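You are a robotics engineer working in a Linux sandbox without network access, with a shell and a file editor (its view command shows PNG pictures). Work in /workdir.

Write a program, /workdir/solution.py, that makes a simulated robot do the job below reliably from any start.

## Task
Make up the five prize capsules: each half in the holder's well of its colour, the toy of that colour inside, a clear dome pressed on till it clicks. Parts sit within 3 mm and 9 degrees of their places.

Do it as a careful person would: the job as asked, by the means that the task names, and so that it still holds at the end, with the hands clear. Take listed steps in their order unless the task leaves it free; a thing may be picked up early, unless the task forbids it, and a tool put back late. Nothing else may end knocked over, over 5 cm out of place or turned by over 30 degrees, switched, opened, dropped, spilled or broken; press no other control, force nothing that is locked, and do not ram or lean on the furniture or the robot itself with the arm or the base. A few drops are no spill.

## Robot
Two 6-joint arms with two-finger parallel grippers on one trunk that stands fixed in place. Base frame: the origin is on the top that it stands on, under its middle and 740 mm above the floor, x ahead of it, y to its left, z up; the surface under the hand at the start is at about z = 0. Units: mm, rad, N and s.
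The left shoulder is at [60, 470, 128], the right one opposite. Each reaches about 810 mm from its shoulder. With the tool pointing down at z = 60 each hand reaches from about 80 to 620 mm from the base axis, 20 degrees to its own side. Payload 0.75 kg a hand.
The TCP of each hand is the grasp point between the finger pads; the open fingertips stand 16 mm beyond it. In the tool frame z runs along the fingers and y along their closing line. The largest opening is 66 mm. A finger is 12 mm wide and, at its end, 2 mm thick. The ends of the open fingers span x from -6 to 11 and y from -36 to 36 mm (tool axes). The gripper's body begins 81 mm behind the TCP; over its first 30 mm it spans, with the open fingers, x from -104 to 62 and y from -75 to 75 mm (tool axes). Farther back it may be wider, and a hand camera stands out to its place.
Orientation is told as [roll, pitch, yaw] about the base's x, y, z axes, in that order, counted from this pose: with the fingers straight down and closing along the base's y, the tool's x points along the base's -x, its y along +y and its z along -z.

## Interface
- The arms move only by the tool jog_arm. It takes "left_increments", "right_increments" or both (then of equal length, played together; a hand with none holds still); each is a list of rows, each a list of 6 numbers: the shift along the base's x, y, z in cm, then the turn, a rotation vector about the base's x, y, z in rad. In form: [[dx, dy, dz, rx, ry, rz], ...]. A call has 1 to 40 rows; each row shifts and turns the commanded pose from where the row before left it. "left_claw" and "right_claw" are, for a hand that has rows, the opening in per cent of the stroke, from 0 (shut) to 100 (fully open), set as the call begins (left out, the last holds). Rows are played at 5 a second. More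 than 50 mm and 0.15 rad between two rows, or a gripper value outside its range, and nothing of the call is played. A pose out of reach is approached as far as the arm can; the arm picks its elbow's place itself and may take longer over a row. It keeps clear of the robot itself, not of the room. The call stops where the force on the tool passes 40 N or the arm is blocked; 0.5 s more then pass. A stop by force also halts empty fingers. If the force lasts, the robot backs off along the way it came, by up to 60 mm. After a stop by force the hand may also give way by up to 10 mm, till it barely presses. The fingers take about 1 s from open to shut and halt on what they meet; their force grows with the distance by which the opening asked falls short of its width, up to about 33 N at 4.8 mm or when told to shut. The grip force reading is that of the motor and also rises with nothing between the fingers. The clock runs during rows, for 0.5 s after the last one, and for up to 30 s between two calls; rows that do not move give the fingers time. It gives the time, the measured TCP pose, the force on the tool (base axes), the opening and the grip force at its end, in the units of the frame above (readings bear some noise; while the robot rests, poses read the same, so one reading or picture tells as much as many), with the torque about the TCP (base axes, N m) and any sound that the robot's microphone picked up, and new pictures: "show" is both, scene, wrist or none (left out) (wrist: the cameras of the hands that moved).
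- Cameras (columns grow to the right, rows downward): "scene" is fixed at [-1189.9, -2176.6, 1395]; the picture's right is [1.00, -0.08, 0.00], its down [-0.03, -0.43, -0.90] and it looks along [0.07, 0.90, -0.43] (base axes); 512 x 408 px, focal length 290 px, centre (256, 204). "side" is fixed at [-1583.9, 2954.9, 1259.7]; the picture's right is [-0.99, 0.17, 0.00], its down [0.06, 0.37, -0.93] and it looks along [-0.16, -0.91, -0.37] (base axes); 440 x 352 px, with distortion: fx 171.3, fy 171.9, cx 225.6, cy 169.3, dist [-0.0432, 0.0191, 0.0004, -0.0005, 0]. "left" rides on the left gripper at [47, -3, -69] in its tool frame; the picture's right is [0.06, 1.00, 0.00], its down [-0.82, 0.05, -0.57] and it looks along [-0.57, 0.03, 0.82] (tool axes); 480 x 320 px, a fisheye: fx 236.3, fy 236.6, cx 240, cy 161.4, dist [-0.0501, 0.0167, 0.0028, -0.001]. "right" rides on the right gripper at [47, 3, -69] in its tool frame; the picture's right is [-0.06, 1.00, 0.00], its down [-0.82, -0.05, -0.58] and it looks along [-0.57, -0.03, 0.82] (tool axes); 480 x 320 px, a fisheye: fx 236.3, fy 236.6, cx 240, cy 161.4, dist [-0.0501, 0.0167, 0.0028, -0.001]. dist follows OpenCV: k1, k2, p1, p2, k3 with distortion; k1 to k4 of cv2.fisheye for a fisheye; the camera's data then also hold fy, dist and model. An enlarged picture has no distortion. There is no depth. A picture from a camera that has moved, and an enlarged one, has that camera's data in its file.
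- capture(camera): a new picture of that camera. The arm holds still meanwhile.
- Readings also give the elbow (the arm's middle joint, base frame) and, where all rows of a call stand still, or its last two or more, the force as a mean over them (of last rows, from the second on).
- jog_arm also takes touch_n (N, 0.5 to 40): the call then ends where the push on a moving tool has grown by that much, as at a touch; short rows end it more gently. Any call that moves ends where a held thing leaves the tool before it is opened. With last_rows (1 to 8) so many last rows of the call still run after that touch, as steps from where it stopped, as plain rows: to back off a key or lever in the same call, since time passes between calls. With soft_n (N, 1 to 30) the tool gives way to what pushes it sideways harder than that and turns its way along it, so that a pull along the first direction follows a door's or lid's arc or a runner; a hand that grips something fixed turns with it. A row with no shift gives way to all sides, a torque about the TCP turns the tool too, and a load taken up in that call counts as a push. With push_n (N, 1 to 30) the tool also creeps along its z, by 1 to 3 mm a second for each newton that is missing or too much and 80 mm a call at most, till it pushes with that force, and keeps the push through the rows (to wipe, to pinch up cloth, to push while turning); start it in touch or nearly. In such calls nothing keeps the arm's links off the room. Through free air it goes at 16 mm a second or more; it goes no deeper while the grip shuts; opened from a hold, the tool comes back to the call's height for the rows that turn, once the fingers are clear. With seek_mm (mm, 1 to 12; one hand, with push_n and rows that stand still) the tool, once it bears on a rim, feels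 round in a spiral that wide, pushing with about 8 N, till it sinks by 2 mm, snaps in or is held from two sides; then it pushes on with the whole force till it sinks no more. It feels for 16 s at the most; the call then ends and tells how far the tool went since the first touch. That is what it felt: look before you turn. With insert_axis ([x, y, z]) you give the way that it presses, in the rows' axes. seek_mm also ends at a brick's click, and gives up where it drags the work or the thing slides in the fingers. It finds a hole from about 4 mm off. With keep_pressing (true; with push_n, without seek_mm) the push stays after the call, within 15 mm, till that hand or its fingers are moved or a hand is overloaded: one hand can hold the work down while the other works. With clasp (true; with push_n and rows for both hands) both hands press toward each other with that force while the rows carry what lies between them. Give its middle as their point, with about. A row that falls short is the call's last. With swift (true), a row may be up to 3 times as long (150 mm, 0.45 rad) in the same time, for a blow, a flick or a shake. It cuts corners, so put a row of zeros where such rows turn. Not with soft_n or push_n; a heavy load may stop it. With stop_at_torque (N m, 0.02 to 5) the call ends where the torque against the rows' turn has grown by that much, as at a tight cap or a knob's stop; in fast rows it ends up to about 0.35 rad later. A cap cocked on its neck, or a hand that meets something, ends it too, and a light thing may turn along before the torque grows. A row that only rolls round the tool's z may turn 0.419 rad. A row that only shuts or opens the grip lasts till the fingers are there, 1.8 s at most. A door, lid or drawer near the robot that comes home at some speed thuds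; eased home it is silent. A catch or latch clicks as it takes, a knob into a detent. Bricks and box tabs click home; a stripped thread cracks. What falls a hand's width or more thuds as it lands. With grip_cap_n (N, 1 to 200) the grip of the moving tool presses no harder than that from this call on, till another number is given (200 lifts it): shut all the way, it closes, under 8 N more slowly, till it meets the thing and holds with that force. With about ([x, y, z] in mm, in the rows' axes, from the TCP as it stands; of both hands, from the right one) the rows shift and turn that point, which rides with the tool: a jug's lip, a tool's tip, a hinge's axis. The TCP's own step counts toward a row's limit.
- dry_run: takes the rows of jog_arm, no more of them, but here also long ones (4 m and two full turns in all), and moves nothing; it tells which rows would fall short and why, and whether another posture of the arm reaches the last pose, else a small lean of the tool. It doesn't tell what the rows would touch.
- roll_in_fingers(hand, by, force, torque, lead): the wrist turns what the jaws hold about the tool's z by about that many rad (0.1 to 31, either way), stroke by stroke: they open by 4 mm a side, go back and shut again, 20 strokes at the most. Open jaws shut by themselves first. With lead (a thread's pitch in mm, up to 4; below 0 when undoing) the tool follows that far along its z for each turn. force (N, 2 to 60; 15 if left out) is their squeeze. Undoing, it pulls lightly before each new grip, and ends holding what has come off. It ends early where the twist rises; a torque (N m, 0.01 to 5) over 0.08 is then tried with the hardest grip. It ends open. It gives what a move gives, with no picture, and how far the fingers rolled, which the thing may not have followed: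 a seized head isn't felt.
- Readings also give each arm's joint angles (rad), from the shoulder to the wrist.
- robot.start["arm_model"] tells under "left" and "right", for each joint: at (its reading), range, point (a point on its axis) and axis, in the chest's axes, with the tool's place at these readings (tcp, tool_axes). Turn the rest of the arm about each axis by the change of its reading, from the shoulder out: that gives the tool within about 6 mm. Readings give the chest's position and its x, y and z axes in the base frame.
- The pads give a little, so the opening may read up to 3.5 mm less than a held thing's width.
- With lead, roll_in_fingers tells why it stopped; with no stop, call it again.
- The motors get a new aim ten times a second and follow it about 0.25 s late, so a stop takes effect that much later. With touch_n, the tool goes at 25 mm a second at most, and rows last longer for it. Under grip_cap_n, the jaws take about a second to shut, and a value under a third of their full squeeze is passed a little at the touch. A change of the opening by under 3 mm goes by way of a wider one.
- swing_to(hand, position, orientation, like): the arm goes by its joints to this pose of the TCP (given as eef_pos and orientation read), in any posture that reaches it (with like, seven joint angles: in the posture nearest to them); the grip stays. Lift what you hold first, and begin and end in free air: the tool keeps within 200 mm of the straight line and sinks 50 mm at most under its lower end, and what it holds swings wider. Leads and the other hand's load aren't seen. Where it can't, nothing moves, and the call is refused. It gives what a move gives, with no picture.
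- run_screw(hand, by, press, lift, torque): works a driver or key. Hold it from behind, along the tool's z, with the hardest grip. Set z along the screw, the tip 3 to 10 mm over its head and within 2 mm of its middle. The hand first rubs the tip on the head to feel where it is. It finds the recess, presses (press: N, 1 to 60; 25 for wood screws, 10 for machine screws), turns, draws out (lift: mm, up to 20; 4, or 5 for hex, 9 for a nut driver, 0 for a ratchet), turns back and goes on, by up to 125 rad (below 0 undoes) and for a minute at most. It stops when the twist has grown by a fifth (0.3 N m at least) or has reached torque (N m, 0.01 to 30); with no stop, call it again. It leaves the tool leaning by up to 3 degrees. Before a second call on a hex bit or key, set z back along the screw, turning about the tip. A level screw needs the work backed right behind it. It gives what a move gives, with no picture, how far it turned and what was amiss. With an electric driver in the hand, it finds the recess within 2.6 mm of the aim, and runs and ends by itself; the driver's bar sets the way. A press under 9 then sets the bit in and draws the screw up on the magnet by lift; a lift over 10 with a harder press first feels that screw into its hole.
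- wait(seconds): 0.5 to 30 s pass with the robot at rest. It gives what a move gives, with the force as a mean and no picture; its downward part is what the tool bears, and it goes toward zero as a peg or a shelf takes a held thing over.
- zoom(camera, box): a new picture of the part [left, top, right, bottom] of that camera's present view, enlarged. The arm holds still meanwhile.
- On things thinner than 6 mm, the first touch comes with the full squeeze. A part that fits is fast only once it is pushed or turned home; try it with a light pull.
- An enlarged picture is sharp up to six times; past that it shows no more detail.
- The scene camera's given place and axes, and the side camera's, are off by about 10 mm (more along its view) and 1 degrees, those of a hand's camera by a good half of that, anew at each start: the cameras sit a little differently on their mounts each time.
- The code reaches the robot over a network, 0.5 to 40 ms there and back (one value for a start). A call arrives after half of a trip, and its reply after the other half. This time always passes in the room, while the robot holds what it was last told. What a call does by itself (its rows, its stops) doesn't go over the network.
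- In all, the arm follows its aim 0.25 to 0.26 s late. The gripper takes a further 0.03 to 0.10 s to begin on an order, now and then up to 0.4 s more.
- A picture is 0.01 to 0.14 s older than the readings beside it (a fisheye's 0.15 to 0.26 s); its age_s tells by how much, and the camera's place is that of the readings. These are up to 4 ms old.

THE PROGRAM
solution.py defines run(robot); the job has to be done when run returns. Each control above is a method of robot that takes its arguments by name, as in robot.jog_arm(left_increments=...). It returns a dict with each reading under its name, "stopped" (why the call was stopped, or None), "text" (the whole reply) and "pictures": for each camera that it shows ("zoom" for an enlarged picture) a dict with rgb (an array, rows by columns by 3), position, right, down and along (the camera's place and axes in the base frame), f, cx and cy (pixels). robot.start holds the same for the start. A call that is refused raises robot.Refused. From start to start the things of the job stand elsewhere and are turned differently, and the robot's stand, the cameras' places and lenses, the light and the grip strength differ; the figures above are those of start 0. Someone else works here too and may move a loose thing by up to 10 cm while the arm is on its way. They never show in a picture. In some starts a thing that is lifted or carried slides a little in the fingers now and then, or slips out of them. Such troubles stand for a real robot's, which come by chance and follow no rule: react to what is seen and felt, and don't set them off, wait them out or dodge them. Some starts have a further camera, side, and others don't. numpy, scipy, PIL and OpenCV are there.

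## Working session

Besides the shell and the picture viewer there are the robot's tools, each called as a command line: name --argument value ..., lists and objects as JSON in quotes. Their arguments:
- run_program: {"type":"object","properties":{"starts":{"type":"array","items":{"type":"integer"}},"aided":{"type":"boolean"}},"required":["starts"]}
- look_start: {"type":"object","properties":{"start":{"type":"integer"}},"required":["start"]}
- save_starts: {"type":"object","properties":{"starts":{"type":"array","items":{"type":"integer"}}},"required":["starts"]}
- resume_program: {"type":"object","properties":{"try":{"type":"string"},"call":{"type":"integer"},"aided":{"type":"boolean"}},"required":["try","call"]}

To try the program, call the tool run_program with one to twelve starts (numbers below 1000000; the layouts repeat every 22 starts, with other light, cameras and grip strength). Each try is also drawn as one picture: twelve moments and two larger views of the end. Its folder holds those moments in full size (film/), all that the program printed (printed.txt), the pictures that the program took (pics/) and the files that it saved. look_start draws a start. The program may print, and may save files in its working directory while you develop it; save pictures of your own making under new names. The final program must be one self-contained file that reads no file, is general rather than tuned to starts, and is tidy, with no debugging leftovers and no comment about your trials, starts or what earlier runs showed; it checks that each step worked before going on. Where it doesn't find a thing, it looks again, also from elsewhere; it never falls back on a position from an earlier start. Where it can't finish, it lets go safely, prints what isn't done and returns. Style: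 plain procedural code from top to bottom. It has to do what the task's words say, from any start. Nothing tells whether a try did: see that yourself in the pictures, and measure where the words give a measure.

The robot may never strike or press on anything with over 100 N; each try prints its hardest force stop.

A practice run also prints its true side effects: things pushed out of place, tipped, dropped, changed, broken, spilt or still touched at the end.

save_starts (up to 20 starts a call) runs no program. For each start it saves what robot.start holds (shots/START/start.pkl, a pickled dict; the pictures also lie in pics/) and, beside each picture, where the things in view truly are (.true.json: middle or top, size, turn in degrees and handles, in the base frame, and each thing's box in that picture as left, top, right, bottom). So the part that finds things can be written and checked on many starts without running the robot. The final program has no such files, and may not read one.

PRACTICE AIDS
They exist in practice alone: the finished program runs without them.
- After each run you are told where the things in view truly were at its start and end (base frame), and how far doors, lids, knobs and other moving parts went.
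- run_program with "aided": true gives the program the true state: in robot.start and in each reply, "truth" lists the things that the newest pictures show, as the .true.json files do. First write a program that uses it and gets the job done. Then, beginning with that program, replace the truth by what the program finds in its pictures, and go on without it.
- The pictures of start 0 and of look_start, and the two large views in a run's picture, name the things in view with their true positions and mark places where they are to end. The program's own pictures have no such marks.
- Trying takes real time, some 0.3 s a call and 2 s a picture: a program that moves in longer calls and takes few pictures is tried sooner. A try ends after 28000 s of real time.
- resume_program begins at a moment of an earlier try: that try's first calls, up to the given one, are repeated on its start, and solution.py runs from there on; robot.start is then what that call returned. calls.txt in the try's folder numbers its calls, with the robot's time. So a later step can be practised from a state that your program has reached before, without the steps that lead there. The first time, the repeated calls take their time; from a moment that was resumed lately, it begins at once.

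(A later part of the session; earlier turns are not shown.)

View /workdir/v/m0.png

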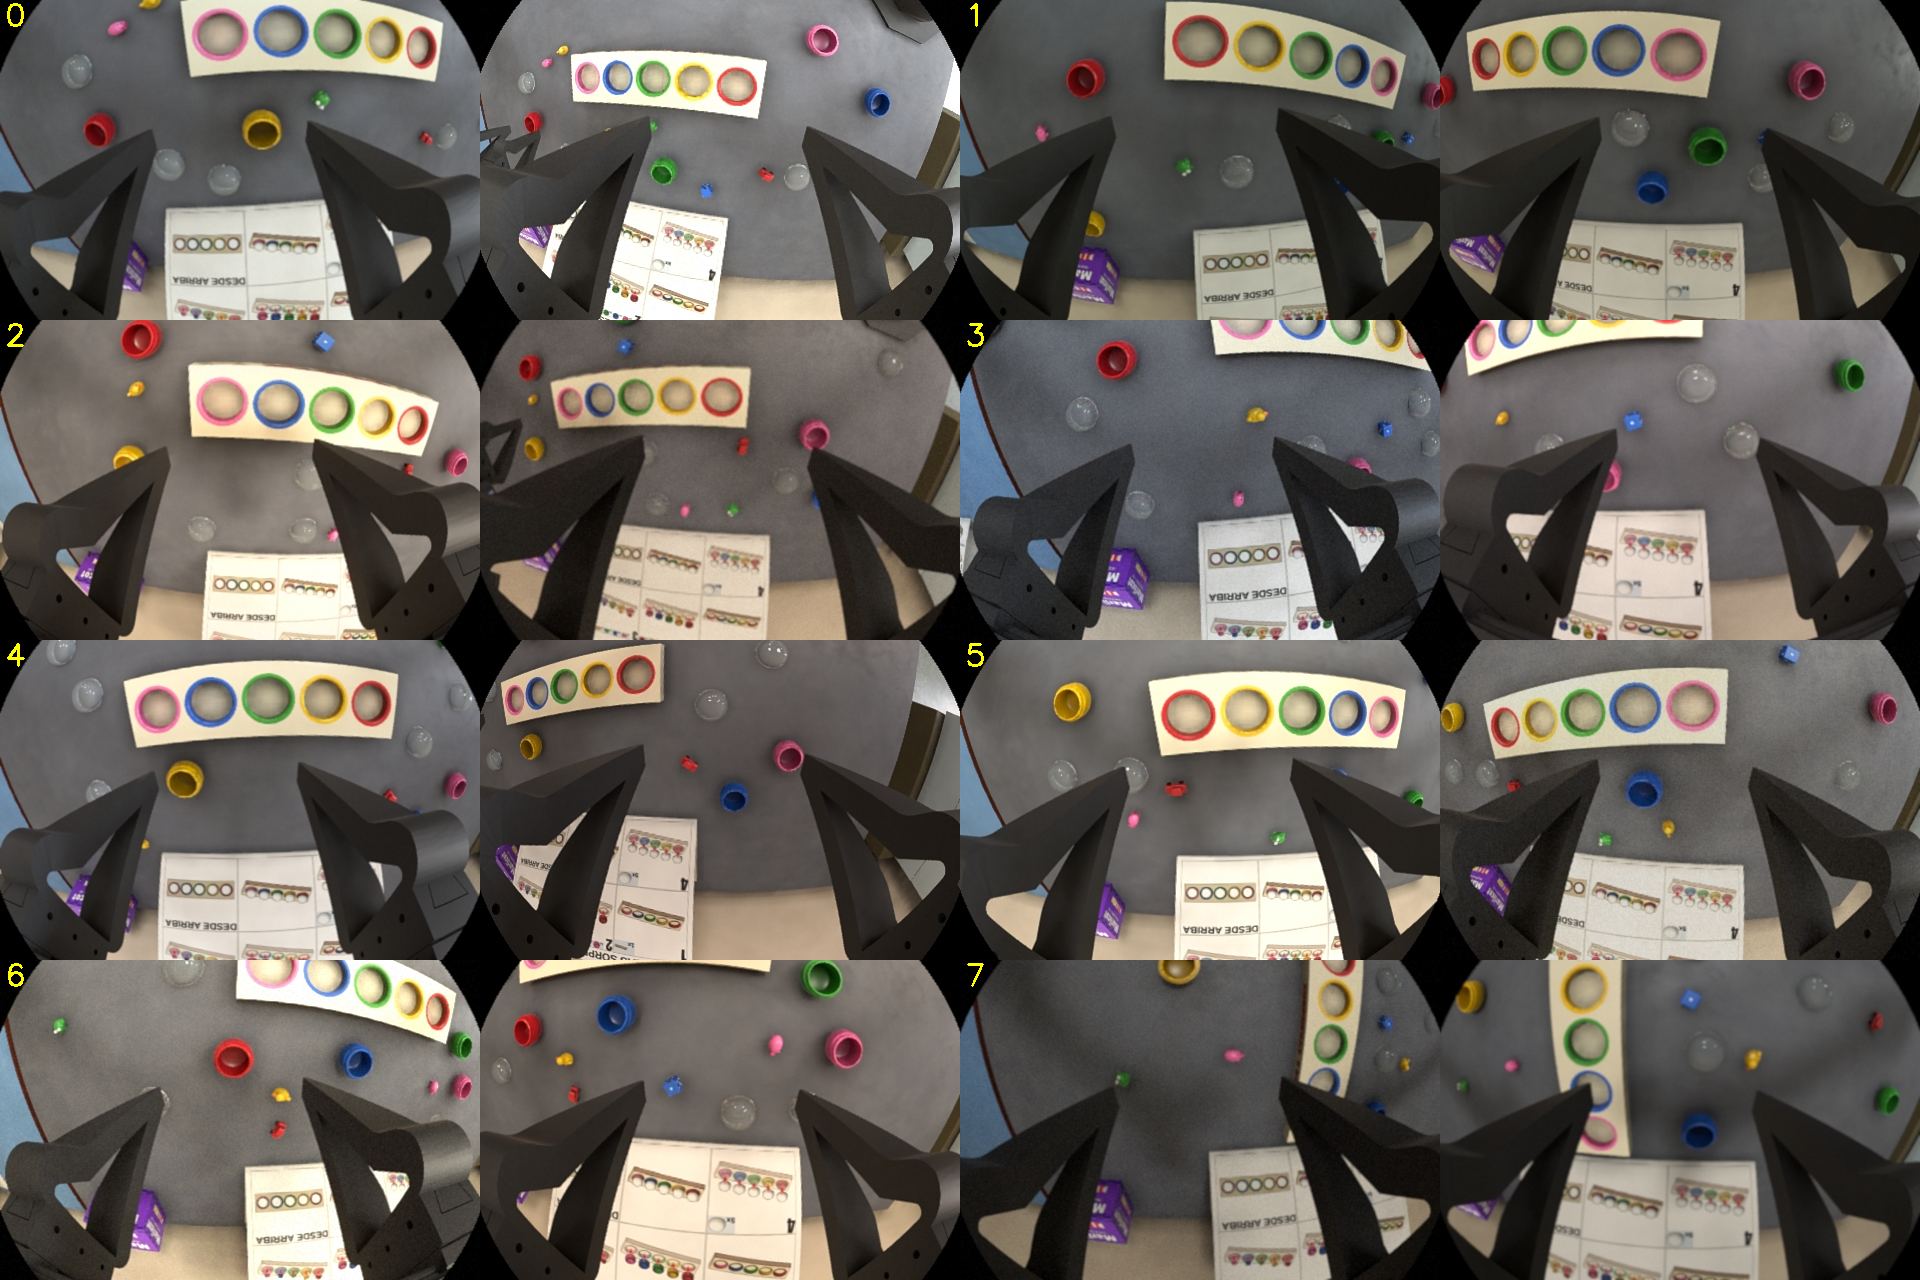

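View /workdir/v/m1.png

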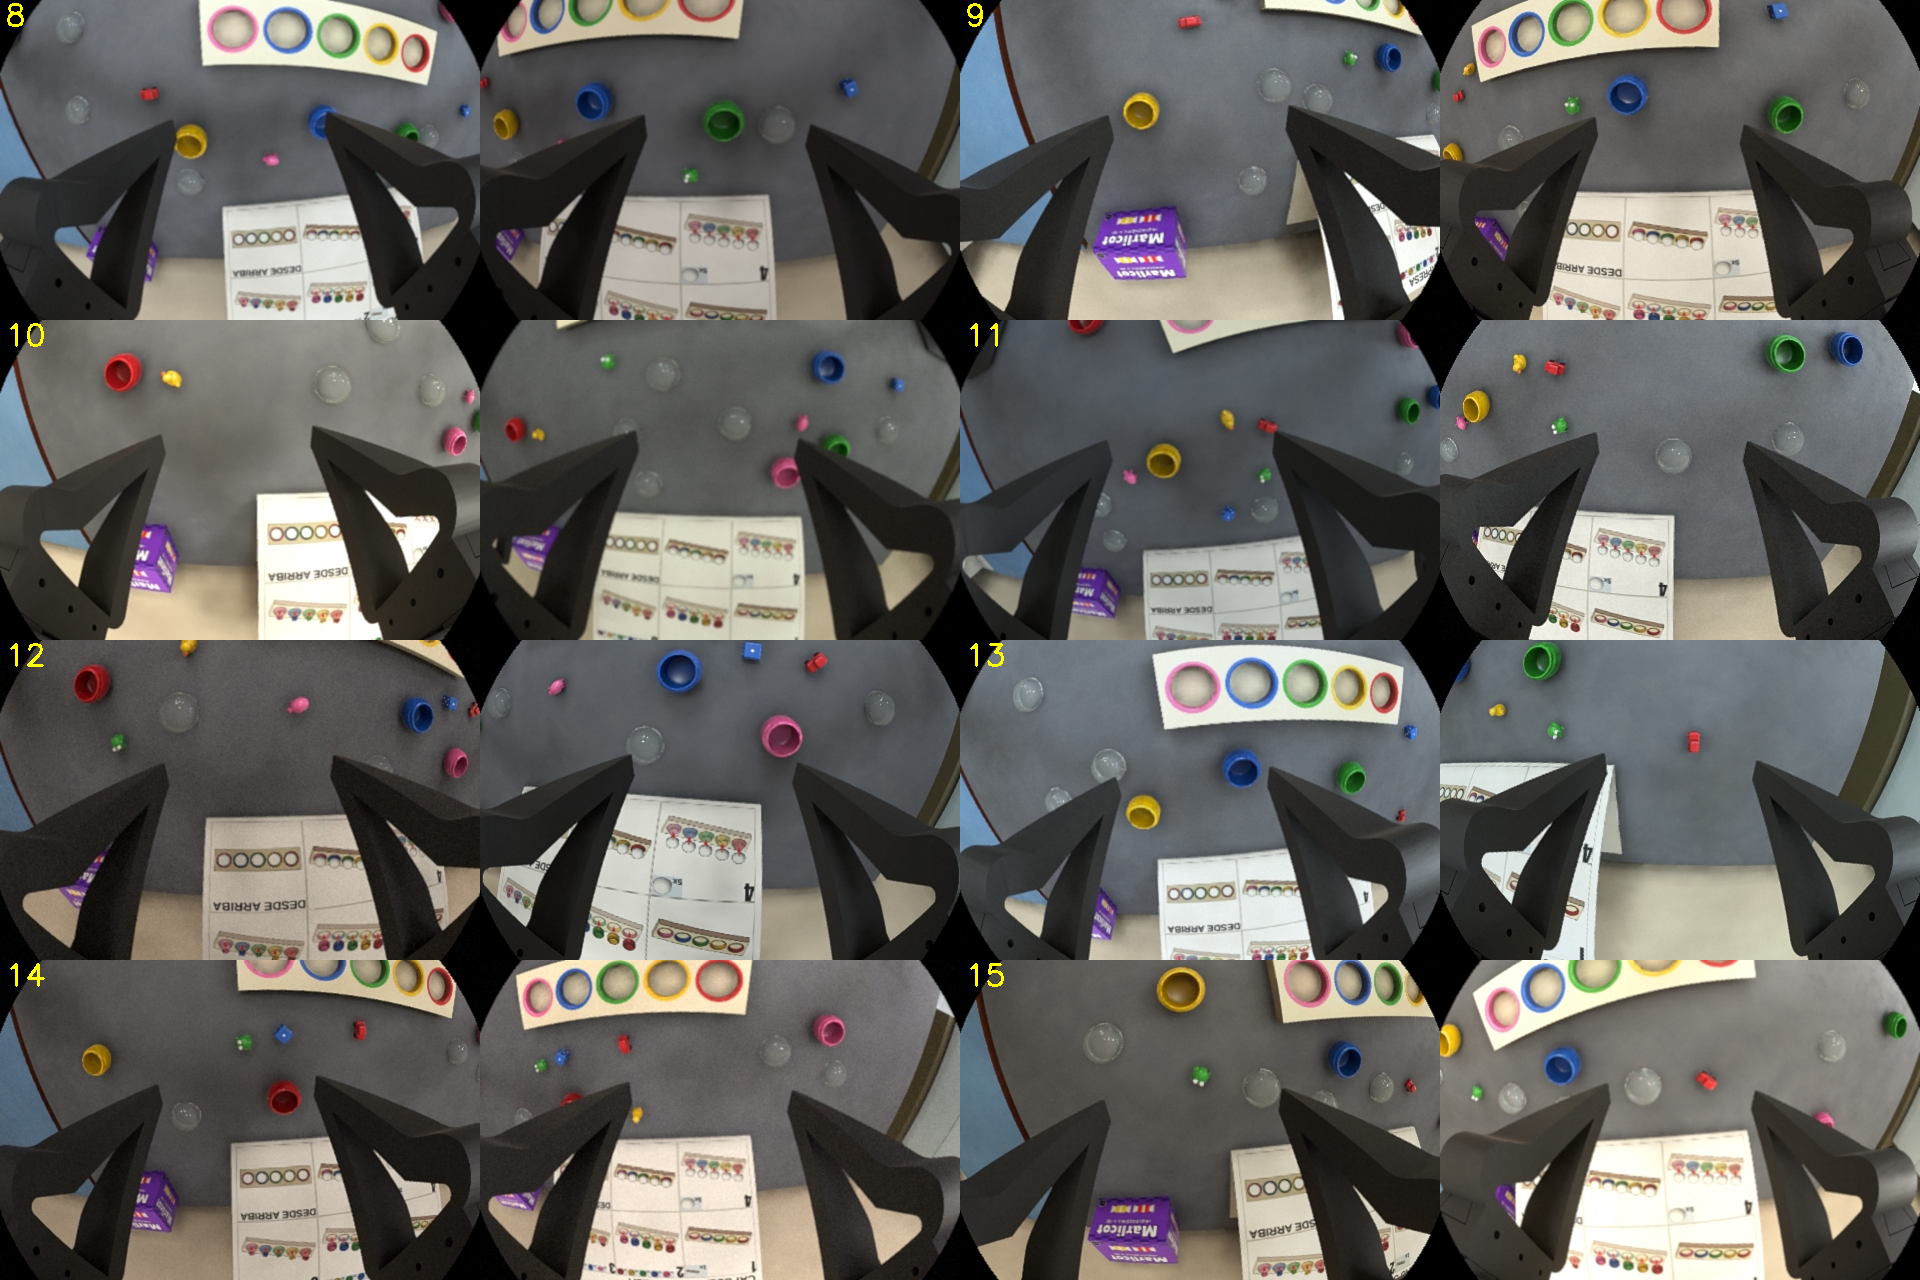

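View /workdir/v/m2.png

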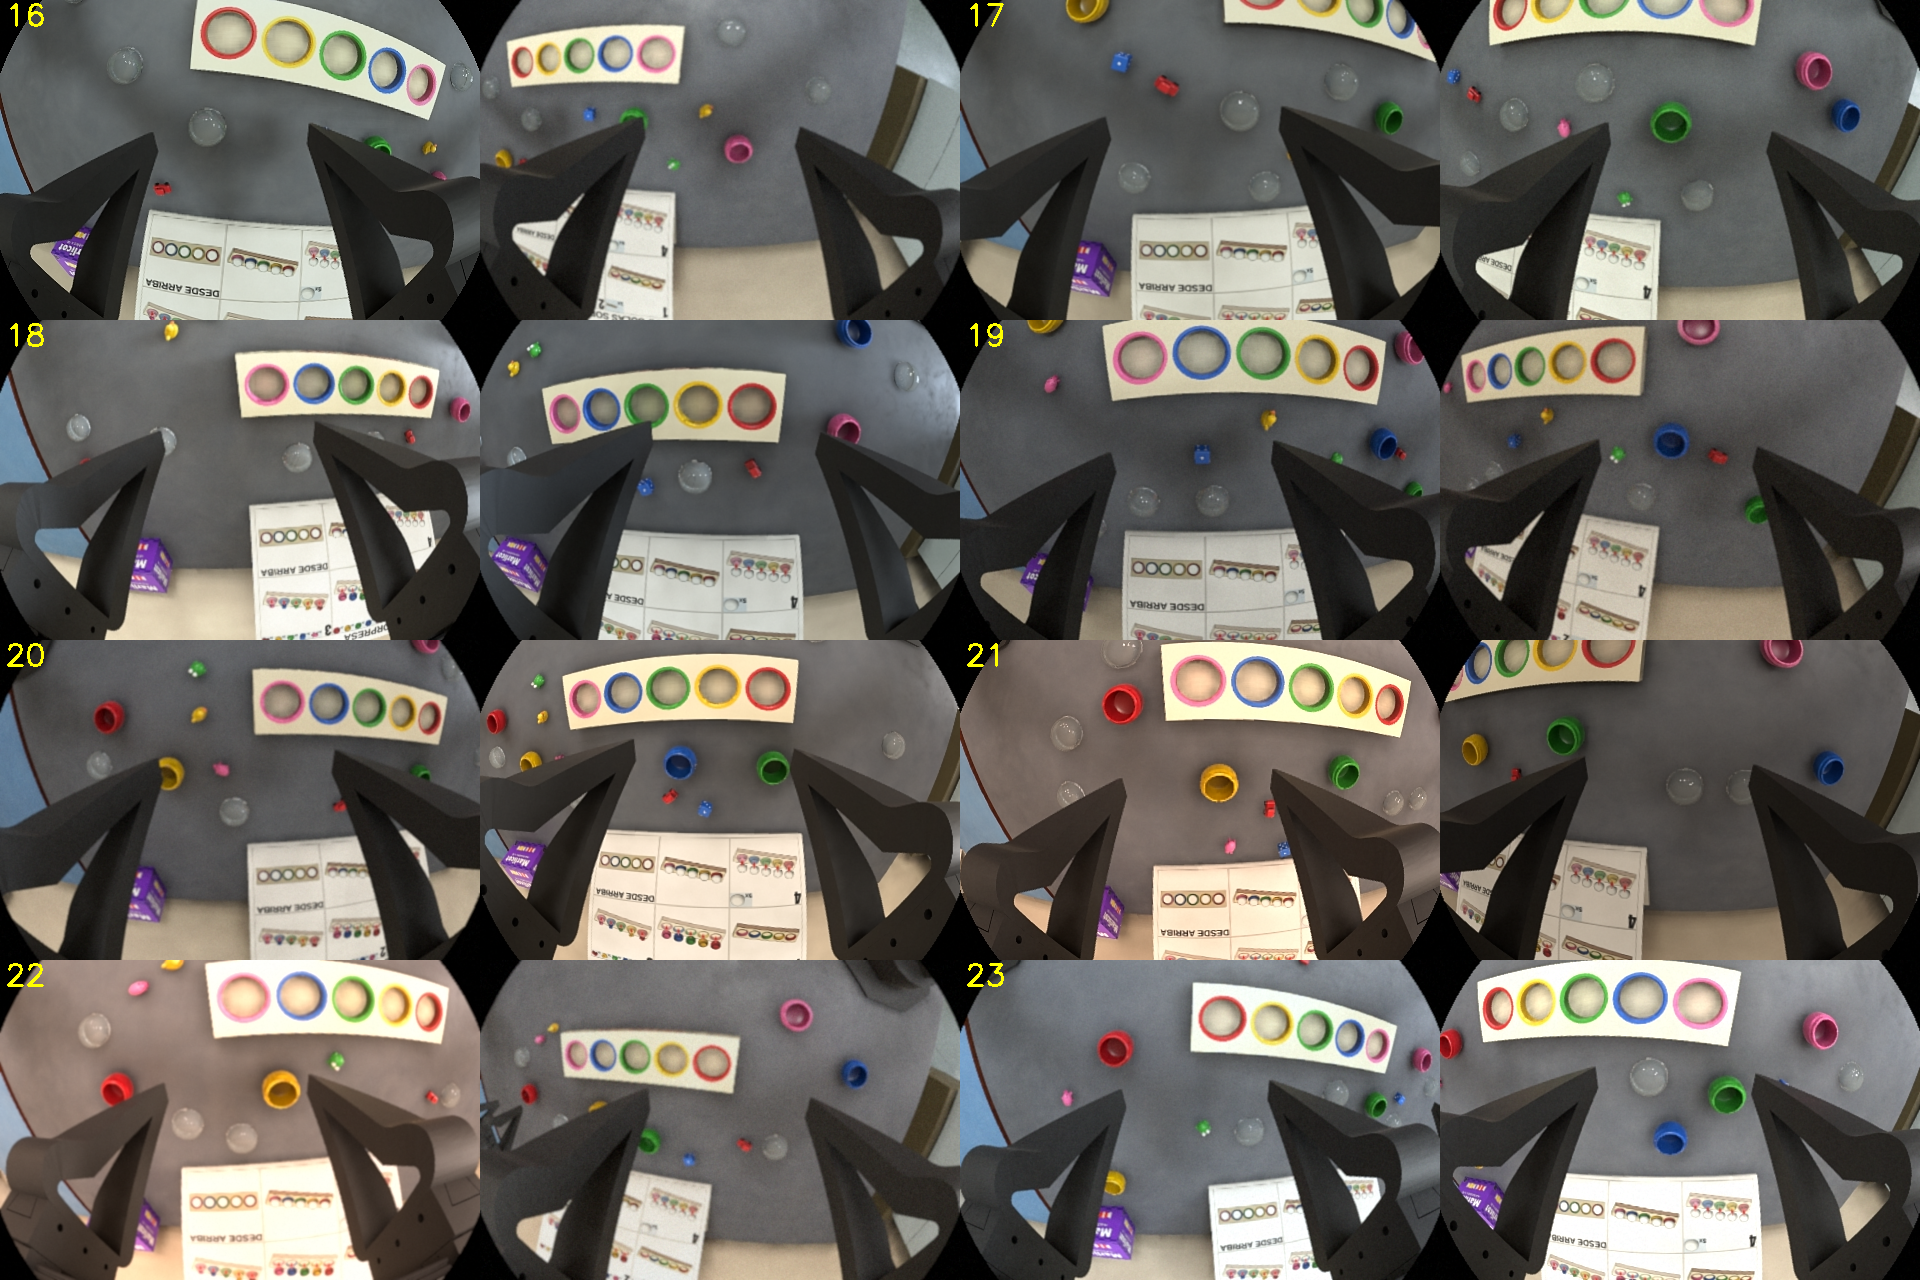

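```bash
cd /workdir; cat > /tmp/lay2.py <<'E'
import json,glob,pickle,numpy as np,cv2
ims=[]
allp=[]
for s in range(24):
    T={}
    for f in glob.glob(f'shots/{s}/pics/*.true.json'):
        for t in json.load(open(f))['things']:
            T[(t['name'],tuple(t['centre']))]=t
    d=pickle.load(open(f'shots/{s}/start.pkl','rb'))
    im=np.full((330,470,3),60,np.uint8)
    P=lambda x,y:(int(235-y*0.38),int(310-x*0.38))
    for k,t in T.items():
        x,y,z=t['centre']; n=t['name']
        if n in('capsule holder','leaflet') or not n.startswith(('capsule','toy')):
            a=np.radians(t['yaw']);u=np.array([np.cos(a),np.sin(a)]);v=np.array([-u[1],u[0]])
            pts=[P(*(np.array([x,y])+i*u*t['size'][0]/2+j*v*t['size'][1]/2)) for i,j in((1,1),(1,-1),(-1,-1),(-1,1))]
            cv2.polylines(im,[np.array(pts)],True,(200,230,255),1)
            if n!='capsule holder': print(s,n,t['centre'],t['size'],t['yaw'])
        else:
            c={'capsule half':(0,0,255),'capsule dome':(255,255,255)}.get(n,(0,255,0))
            cv2.circle(im,P(x,y),int(t['size'][0]*0.19),c,1); allp.append((x,y,t['tilt'],z))
    for h in('left','right'):
        cv2.drawMarker(im,P(*d[h+'_eef_pos'][:2]),(255,255,0),0,10)
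    for y in(470,-470): cv2.circle(im,P(60,y),20,(128,128,128),2)
    cv2.putText(im,f'{s} n={len(T)}',(5,20),0,.6,(0,255,255),1)
    cv2.rectangle(im,(0,0),(469,329),(0,0,0),1)
    ims.append(im)
    print(s,[ (t['centre'],t['yaw']) for t in T.values() if t['name']=='capsule holder'],d['left_eef_pos'],d['right_eef_pos'],d['left_orientation'],d['right_orientation'],list(d['pictures']))
cv2.imwrite('v/lay.png',np.vstack([np.hstack(ims[i*4:i*4+4]) for i in range(6)]))
a=np.array(allp);print(a.min(0),a.max(0))
E
python3 /tmp/lay2.py
```

```text
0 [([317.0, 51.0, 14.0], -91.0)] [299.4, 187.7, 296.2] [346.2, -69.1, 215.7] [0.01, 0.011, -0.003] [-0.012, 0.011, 0.004] ['scene', 'right', 'left', 'side']
1 leaflet [714.0, 65.0, 133.0] [420.0, 193.0, 265.0] -88.0
1 [([310.0, 5.0, 14.0], 86.0)] [324.9, 136.3, 217.2] [325.3, -135.8, 217.3] [0.012, 0.01, -0.005] [-0.012, 0.009, 0.005] ['scene', 'right', 'left', 'side']
2 [([315.0, 70.0, 14.0], -90.0)] [278.6, 218.3, 296.0] [286.8, -30.6, 215.0] [0.011, 0.007, -0.003] [-0.013, 0.009, 0.002] ['scene', 'right', 'left', 'side']
3 [([258.0, 71.0, 14.0], -89.0)] [360.8, 209.8, 216.6] [336.8, -103.6, 216.2] [0.012, 0.011, -0.005] [-0.01, 0.009, 0.005] ['scene', 'right', 'left', 'side']
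4 [([280.0, 33.0, 14.0], -89.0)] [310.6, 280.4, 297.9] [288.7, 1.7, 214.6] [0.007, 0.011, 0.0] [-0.016, 0.008, 0.004] ['scene', 'right', 'left', 'side']
5 [([341.0, -13.0, 14.0], 93.0)] [338.5, 98.4, 216.7] [330.9, -121.1, 217.1] [0.014, 0.013, -0.005] [-0.012, 0.011, 0.005] ['scene', 'right', 'left', 'side']
6 leaflet [662.0, 103.0, 133.0] [420.0, 193.0, 265.0] -89.0
6 [([255.0, 47.0, 14.0], -93.0)] [377.0, 179.0, 216.3] [329.0, -128.0, 216.4] [0.01, 0.011, -0.005] [-0.012, 0.009, 0.002] ['scene', 'right', 'left', 'side']
7 leaflet [655.0, -5.0, 133.0] [420.0, 193.0, 265.0] -88.0
7 [([363.0, -47.0, 14.0], 1.0)] [346.7, 64.5, 216.6] [345.0, -235.2, 252.1] [0.014, 0.009, -0.004] [-0.011, 0.011, 0.004] ['scene', 'right', 'left', 'side']
8 [([264.0, 91.0, 14.0], -94.0)] [345.9, 233.6, 217.1] [287.5, -31.7, 243.5] [0.011, 0.011, -0.005] [-0.014, 0.009, 0.004] ['scene', 'right', 'left', 'side']
9 leaflet [645.0, 37.0, 133.0] [420.0, 193.0, 265.0] -90.0
9 [([280.0, -67.0, 14.0], -90.0)] [349.6, 45.7, 215.0] [390.4, -333.2, 262.1] [0.014, 0.01, -0.005] [-0.007, 0.012, 0.002] ['scene', 'right', 'left', 'side']
10 [([133.0, -15.0, 14.0], 94.0)] [279.7, 70.3, 268.7] [367.0, -197.5, 217.9] [0.014, 0.007, -0.005] [-0.009, 0.012, 0.004] ['scene', 'right', 'left', 'side']
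11 [([163.0, 64.0, 14.0], -77.0)] [374.8, 183.2, 218.0] [281.9, -61.4, 254.8] [0.012, 0.009, -0.003] [-0.014, 0.005, 0.003] ['scene', 'right', 'left', 'side']
12 leaflet [612.0, 51.0, 133.0] [420.0, 193.0, 265.0] -90.0
12 [([205.0, 73.0, 14.0], -95.0)] [373.3, 184.8, 217.1] [340.9, -91.4, 217.1] [0.012, 0.01, -0.003] [-0.012, 0.009, 0.003] ['scene', 'right', 'left', 'side']
13 [([266.0, 106.0, 14.0], -90.0)] [455.0, 374.0, 216.8] [287.1, -25.4, 215.3] [0.005, 0.016, -0.001] [-0.016, 0.009, 0.004] ['scene', 'right', 'left', 'side']
14 leaflet [669.0, 70.0, 133.0] [420.0, 193.0, 265.0] -90.0
14 [([278.0, 74.0, 14.0], -93.0)] [304.0, 180.4, 272.0] [340.2, -93.3, 252.1] [0.01, 0.009, -0.005] [-0.014, 0.01, 0.003] ['scene', 'right', 'left', 'side']
15 leaflet [636.0, 26.0, 133.0] [420.0, 193.0, 265.0] -90.0
15 [([275.0, 34.0, 14.0], -81.0)] [334.6, 110.3, 216.0] [349.2, -228.0, 217.0] [0.014, 0.011, -0.005] [-0.009, 0.01, 0.003] ['scene', 'right', 'left', 'side']
16 [([318.0, 77.0, 14.0], 86.0)] [315.9, 274.8, 310.2] [351.8, -32.3, 215.7] [0.009, 0.011, -0.002] [-0.016, 0.01, -0.002] ['scene', 'right', 'left', 'side']
17 leaflet [681.0, -78.0, 133.0] [420.0, 193.0, 265.0] -89.0
17 [([239.0, 44.0, 14.0], 90.0)] [326.9, 129.9, 217.2] [317.8, -152.5, 218.2] [0.012, 0.012, -0.005] [-0.01, 0.007, 0.005] ['scene', 'right', 'left', 'side']
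18 leaflet [687.0, 83.0, 133.0] [420.0, 193.0, 265.0] -89.0
18 [([357.0, 37.0, 14.0], -89.0)] [326.2, 134.0, 238.7] [327.1, -132.2, 263.6] [0.01, 0.01, -0.007] [-0.01, 0.007, 0.004] ['scene', 'right', 'left', 'side']
19 [([315.0, 20.0, 14.0], -90.0)] [334.8, 250.1, 245.8] [347.9, -57.7, 215.0] [0.011, 0.011, -0.003] [-0.014, 0.01, 0.004] ['scene', 'right', 'left', 'side']
20 [([295.0, 110.0, 14.0], -90.0)] [302.8, 181.9, 266.3] [280.5, -70.4, 273.0] [0.013, 0.01, -0.005] [-0.014, 0.009, 0.004] ['scene', 'right', 'left', 'side']
21 [([297.0, -22.0, 14.0], -93.0)] [373.3, 185.3, 216.1] [319.2, -149.4, 217.2] [0.012, 0.012, -0.005] [-0.012, 0.008, 0.005] ['scene', 'right', 'left', 'side']
22 [([317.0, 51.0, 14.0], -91.0)] [272.4, 225.7, 308.3] [340.6, -91.4, 216.0] [0.009, 0.011, -0.003] [-0.012, 0.011, 0.003] ['scene', 'right', 'left', 'side']
23 [([310.0, 5.0, 14.0], 86.0)] [334.9, 108.5, 216.7] [310.3, -167.6, 241.2] [0.014, 0.011, -0.005] [-0.012, 0.008, 0.003] ['scene', 'right', 'left', 'side']
[  44. -430.    0.    9.] [605. 508.   0.  16.]
```

View /workdir/v/lay.png

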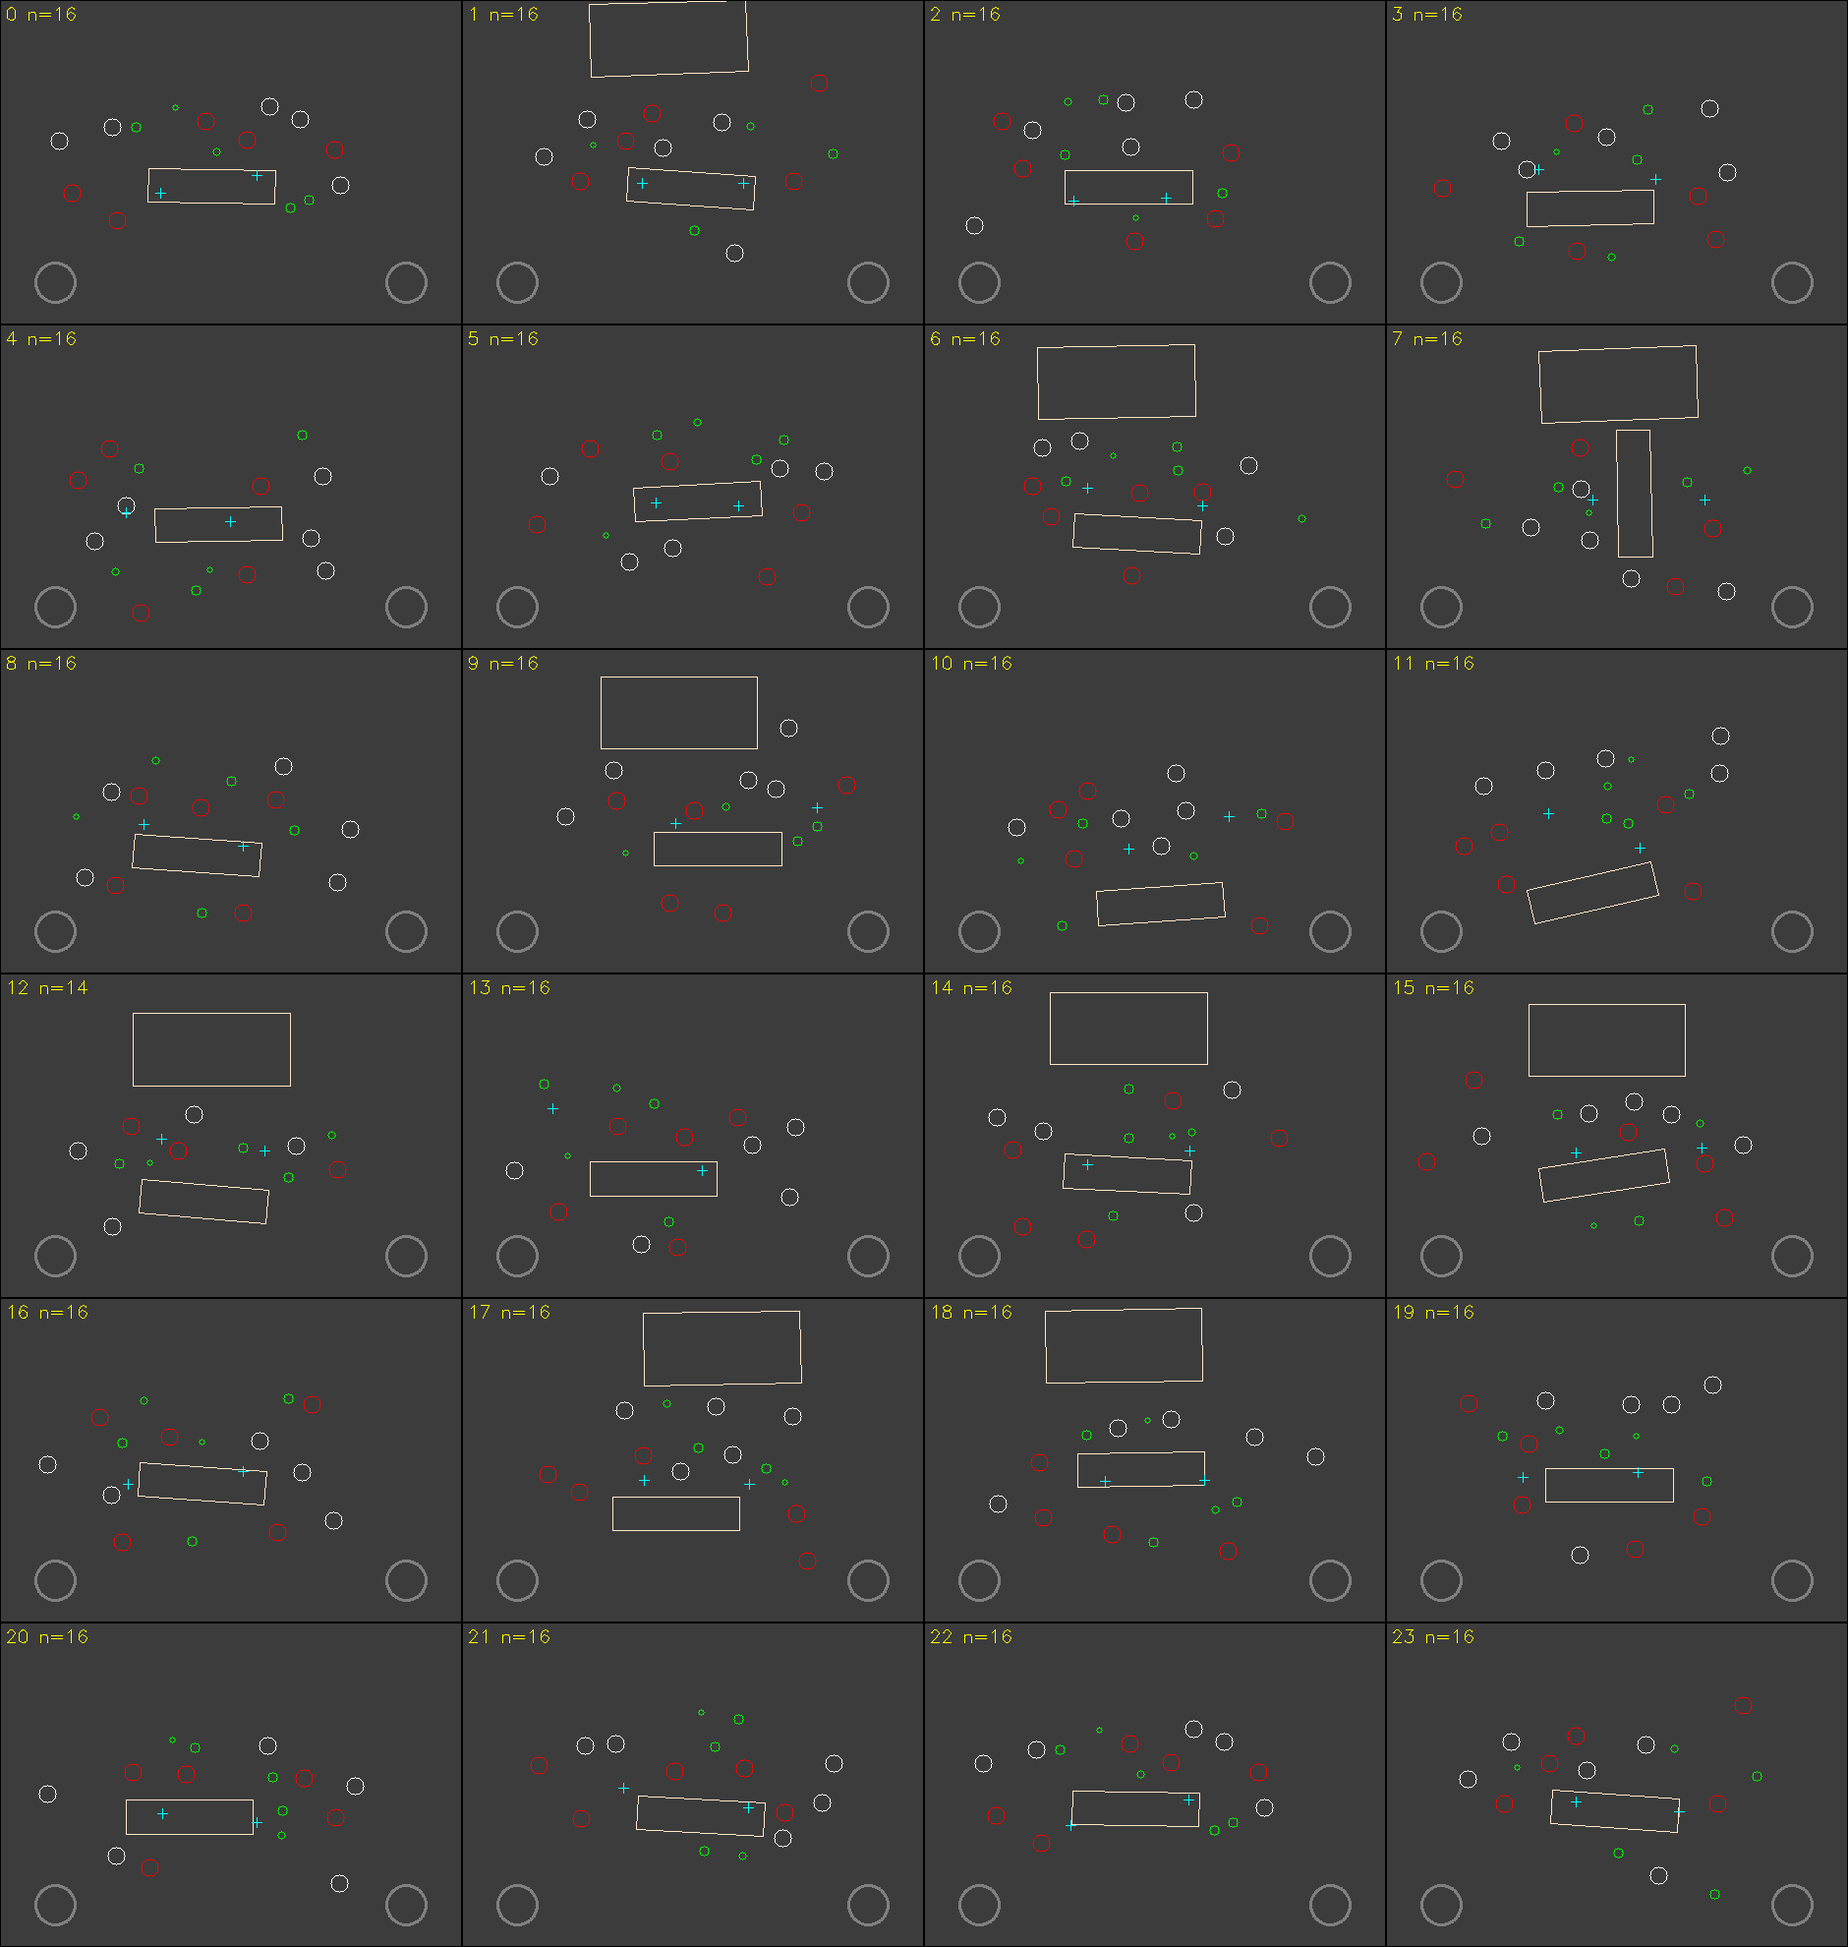

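```bash
cd /workdir; cat > solution.py <<'E'
import numpy as np, pickle, cv2, os, time
from scipy.spatial.transform import Rotation as Rot
R0=np.diag([-1.,1,-1])
def run(robot):
    print(os.getcwd(), os.cpu_count())
    log=[]
    last=robot.start
    cmd={h:[np.array(last[h+'_eef_pos']),Rot.from_euler('xyz',last[h+'_orientation'])] for h in('left','right')}
    def go(h,p,e=(0,0,0),claw=None,**k):
        p=np.array(p,float);R=Rot.from_euler('xyz',e)
        d=p-cmd[h][0];r=(R*cmd[h][1].inv()).as_rotvec()
        n=int(max(1,np.ceil(np.linalg.norm(d)/30),np.ceil(np.linalg.norm(r)/.12)))
        a={h+'_increments':[list(d/n/10)+list(r/n)]*n+[[0]*6]*2}
        if claw is not None:a[h+'_claw']=claw
        o=robot.jog_arm(**a,**k); cmd[h]=[p,R]
        print('GO',h,p,e,'->',o[h+'_eef_pos'],o[h+'_orientation'],o[h+'_wrist_force'],o['stopped'],o['time'])
        log.append(o);return o
    def zoom(h,box,name):
        t=time.time()
        o=robot.zoom(camera=h,box=box);log.append(o)
        p=o['pictures']['zoom']
        print(name,{a:(b if a!='rgb' else b.shape) for a,b in p.items()},o.get('time'),time.time()-t)
        cv2.imwrite(name+'.png',p['rgb'][...,::-1])
        return o
    o=go('left',[300,300,296],show='wrist')
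    print(o['text']); print(o.keys())
    o=go('right',[346,0,215],(0,-0.5,0),show='wrist')
    o=zoom('right',[100,60,400,260],'z_leaf'); print(o['text'])
    go('right',[442,-43,100],show='wrist')
    zoom('right',[160,20,320,180],'z_half')
    go('right',[380,-43,40],show='wrist')
    zoom('right',[160,100,320,260],'z_half2')
    go('right',[380,-43,100])
    go('right',[495,-186,100],show='wrist')
    zoom('right',[160,20,320,180],'z_dome')
    go('right',[430,-186,40],show='wrist')
    zoom('right',[160,100,320,260],'z_dome2')
    go('right',[430,-186,100])
    go('right',[317,-15,100],show='wrist')
    zoom('right',[160,20,320,180],'z_well')
    zoom('right',[0,0,480,320],'z_all')
    go('right',[317,-15,100],claw=0,show='wrist')
    go('right',[317,-15,100],claw=0,show='wrist')
    pickle.dump(log,open('log.pkl','wb'))
E
```

```text
(no output)
```

run_program --starts '[0]' --aided true

```text
start 0: the program ran to its end; ended at 19 s after 18 calls; force stops 0; side effects: none; picture: runs/003_start0/film.png
truly, at the start (base frame, mm): capsule holder middle [317.0, 51.0, 14.0], turned -91.0 degrees; capsule half middle [414.0, -278.0, 16.0], turned -11.0 degrees; toy car middle [476.0, 255.0, 9.0], turned -117.0 degrees; capsule half middle [442.0, -43.0, 16.0], turned 50.0 degrees; toy duck middle [259.0, -158.0, 11.0], turned 98.0 degrees; capsule half middle [490.0, 66.0, 16.0], turned -153.0 degrees; toy frog middle [409.0, 38.0, 9.0], turned -46.0 degrees; capsule half middle [300.0, 426.0, 16.0], turned -7.0 degrees; toy die middle [527.0, 149.0, 10.0], turned 111.0 degrees; capsule half middle [225.0, 303.0, 16.0], turned -10.0 degrees; toy pig middle [280.0, -208.0, 10.0], turned 96.0 degrees; capsule dome middle [319.0, -293.0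, 13.0], turned 67.0 degrees; capsule dome middle [531.0, -104.0, 13.0], turned 146.0 degrees; capsule dome middle [495.0, -186.0, 13.0], turned -22.0 degrees; capsule dome middle [438.0, 458.0, 13.0], turned -170.0 degrees; capsule dome middle [474.0, 316.0, 13.0], turned -80.0 degrees
truly, at the end (base frame, mm): capsule holder middle [317.0, 51.0, 14.0], turned -91.0 degrees; capsule half middle [414.0, -278.0, 16.0], turned -11.0 degrees; toy car middle [476.0, 255.0, 9.0], turned -117.0 degrees; capsule half middle [527.0, -28.0, 16.0], turned 48.0 degrees; toy duck middle [259.0, -158.0, 11.0], turned 98.0 degrees; capsule half middle [490.0, 66.0, 16.0], turned -153.0 degrees; toy frog middle [409.0, 38.0, 9.0], turned -46.0 degrees; capsule half middle [300.0, 426.0, 16.0], turned -7.0 degrees; toy die middle [527.0, 149.0, 10.0], turned 111.0 degrees; capsule half middle [225.0, 303.0, 16.0], turned -10.0 degrees; toy pig middle [280.0, -208.0, 10.0], turned 96.0 degrees; capsule dome middle [319.0, -293.0, 13.0], turned 67.0 degrees; capsule dome middle [531.0, -104.0, 13.0], turned 146.0 degrees; capsule dome middle [495.0, -186.0, 13.0], turned -22.0 degrees; capsule dome middle [438.0, 458.0, 13.0], turned -170.0 degrees; capsule dome middle [474.0, 316.0, 13.0], turned -80.0 degrees
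wn': array([ 0.8156, -0.0551,  0.5759]), 'along': array([ 0.5749, -0.035 , -0.8175]), 'f': 577.2, 'cx': 239.8, 'cy': 428.0, 'age_s': 0.208, 'rgb': (480, 480, 3)} None 1.1557672023773193
GO right [380. -43.  40.] (0, 0, 0) -> [376.7, -45.2, 26.5] [-0.019, 0.014, 0.002] [5.5, 7.5, -1.4] None 7.4
z_half2 {'position': array([330.9, -41.5,  95. ]), 'right': array([ 0.0568,  0.9982, -0.0183]), 'down': array([ 0.825 , -0.0366,  0.564 ]), 'along': array([ 0.5623, -0.0472, -0.8256]), 'f': 629.0, 'cx': 239.8, 'cy': 180.1, 'age_s': 0.198, 'rgb': (480, 480, 3)} None 0.7371041774749756
GO right [380. -43. 100.] (0, 0, 0) -> [377.5, -44.6, 86.1] [-0.021, 0.016, 0.002] [1.2, 1.0, -2.3] None 8.7
GO right [ 495. -186.  100.] (0, 0, 0) -> [492.7, -189.0, 92.7] [-0.005, 0.016, -0.007] [-2.3, -0.4, -1.2] None 11.1
z_dome {'position': array([ 446.9, -186. ,  161.5]), 'right': array([ 0.066 ,  0.9978, -0.0041]), 'down': array([ 0.8257, -0.0523,  0.5617]), 'along': array([ 0.5601, -0.0404, -0.8273]), 'f': 577.2, 'cx': 239.8, 'cy': 428.0, 'age_s': 0.195, 'rgb': (480, 480, 3)} None 1.1684887409210205
GO right [ 430. -186.   40.] (0, 0, 0) -> [427.6, -189.6, 33.4] [-0.007, 0.017, 0.0] [5.0, 4.6, -1.0] None 12.6
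z_dome2 {'position': array([ 382.2, -186.7,  102.3]), 'right': array([ 0.0592,  0.9982, -0.0073]), 'down': array([ 0.8268, -0.045 ,  0.5608]), 'along': array([ 0.5594, -0.0392, -0.8279]), 'f': 629.0, 'cx': 239.8, 'cy': 180.1, 'age_s': 0.208, 'rgb': (480, 480, 3)} None 0.9032175540924072
GO right [ 430. -186.  100.] (0, 0, 0) -> [428.0, -188.8, 89.7] [-0.009, 0.019, -0.002] [0.1, 0.0, -1.9] None 13.9
GO right [317. -15. 100.] (0, 0, 0) -> [313.9, -17.5, 102.6] [0.002, -0.002, 0.004] [-4.2, -6.3, -0.7] None 16.3
z_well {'position': array([266.8, -15.5, 170.5]), 'right': array([0.057 , 0.9984, 0.0041]), 'down': array([ 0.816, -0.049,  0.576]), 'along': array([ 0.5753, -0.0296, -0.8174]), 'f': 577.2, 'cx': 239.8, 'cy': 428.0, 'age_s': 0.195, 'rgb': (480, 480, 3)} None 0.896014928817749
z_all {'position': array([266.8, -15.5, 170.5]), 'right': array([0.057 , 0.9984, 0.0041]), 'down': array([ 0.816, -0.049,  0.576]), 'along': array([ 0.5753, -0.0296, -0.8174]), 'f': 111.9, 'cx': 239.8, 'cy': 239.8, 'age_s': 0.181, 'rgb': (480, 480, 3)} None 0.7761502265930176
GO right [317. -15. 100.] (0, 0, 0) -> [314.6, -17.6, 102.6] [0.003, -0.002, 0.002] [-2.8, -3.7, 0.6] None 18.2
GO right [317. -15. 100.] (0, 0, 0) -> [314.6, -17.5, 102.6] [0.003, -0.002, 0.002] [-1.5, -3.2, -0.5] None 19.4
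```

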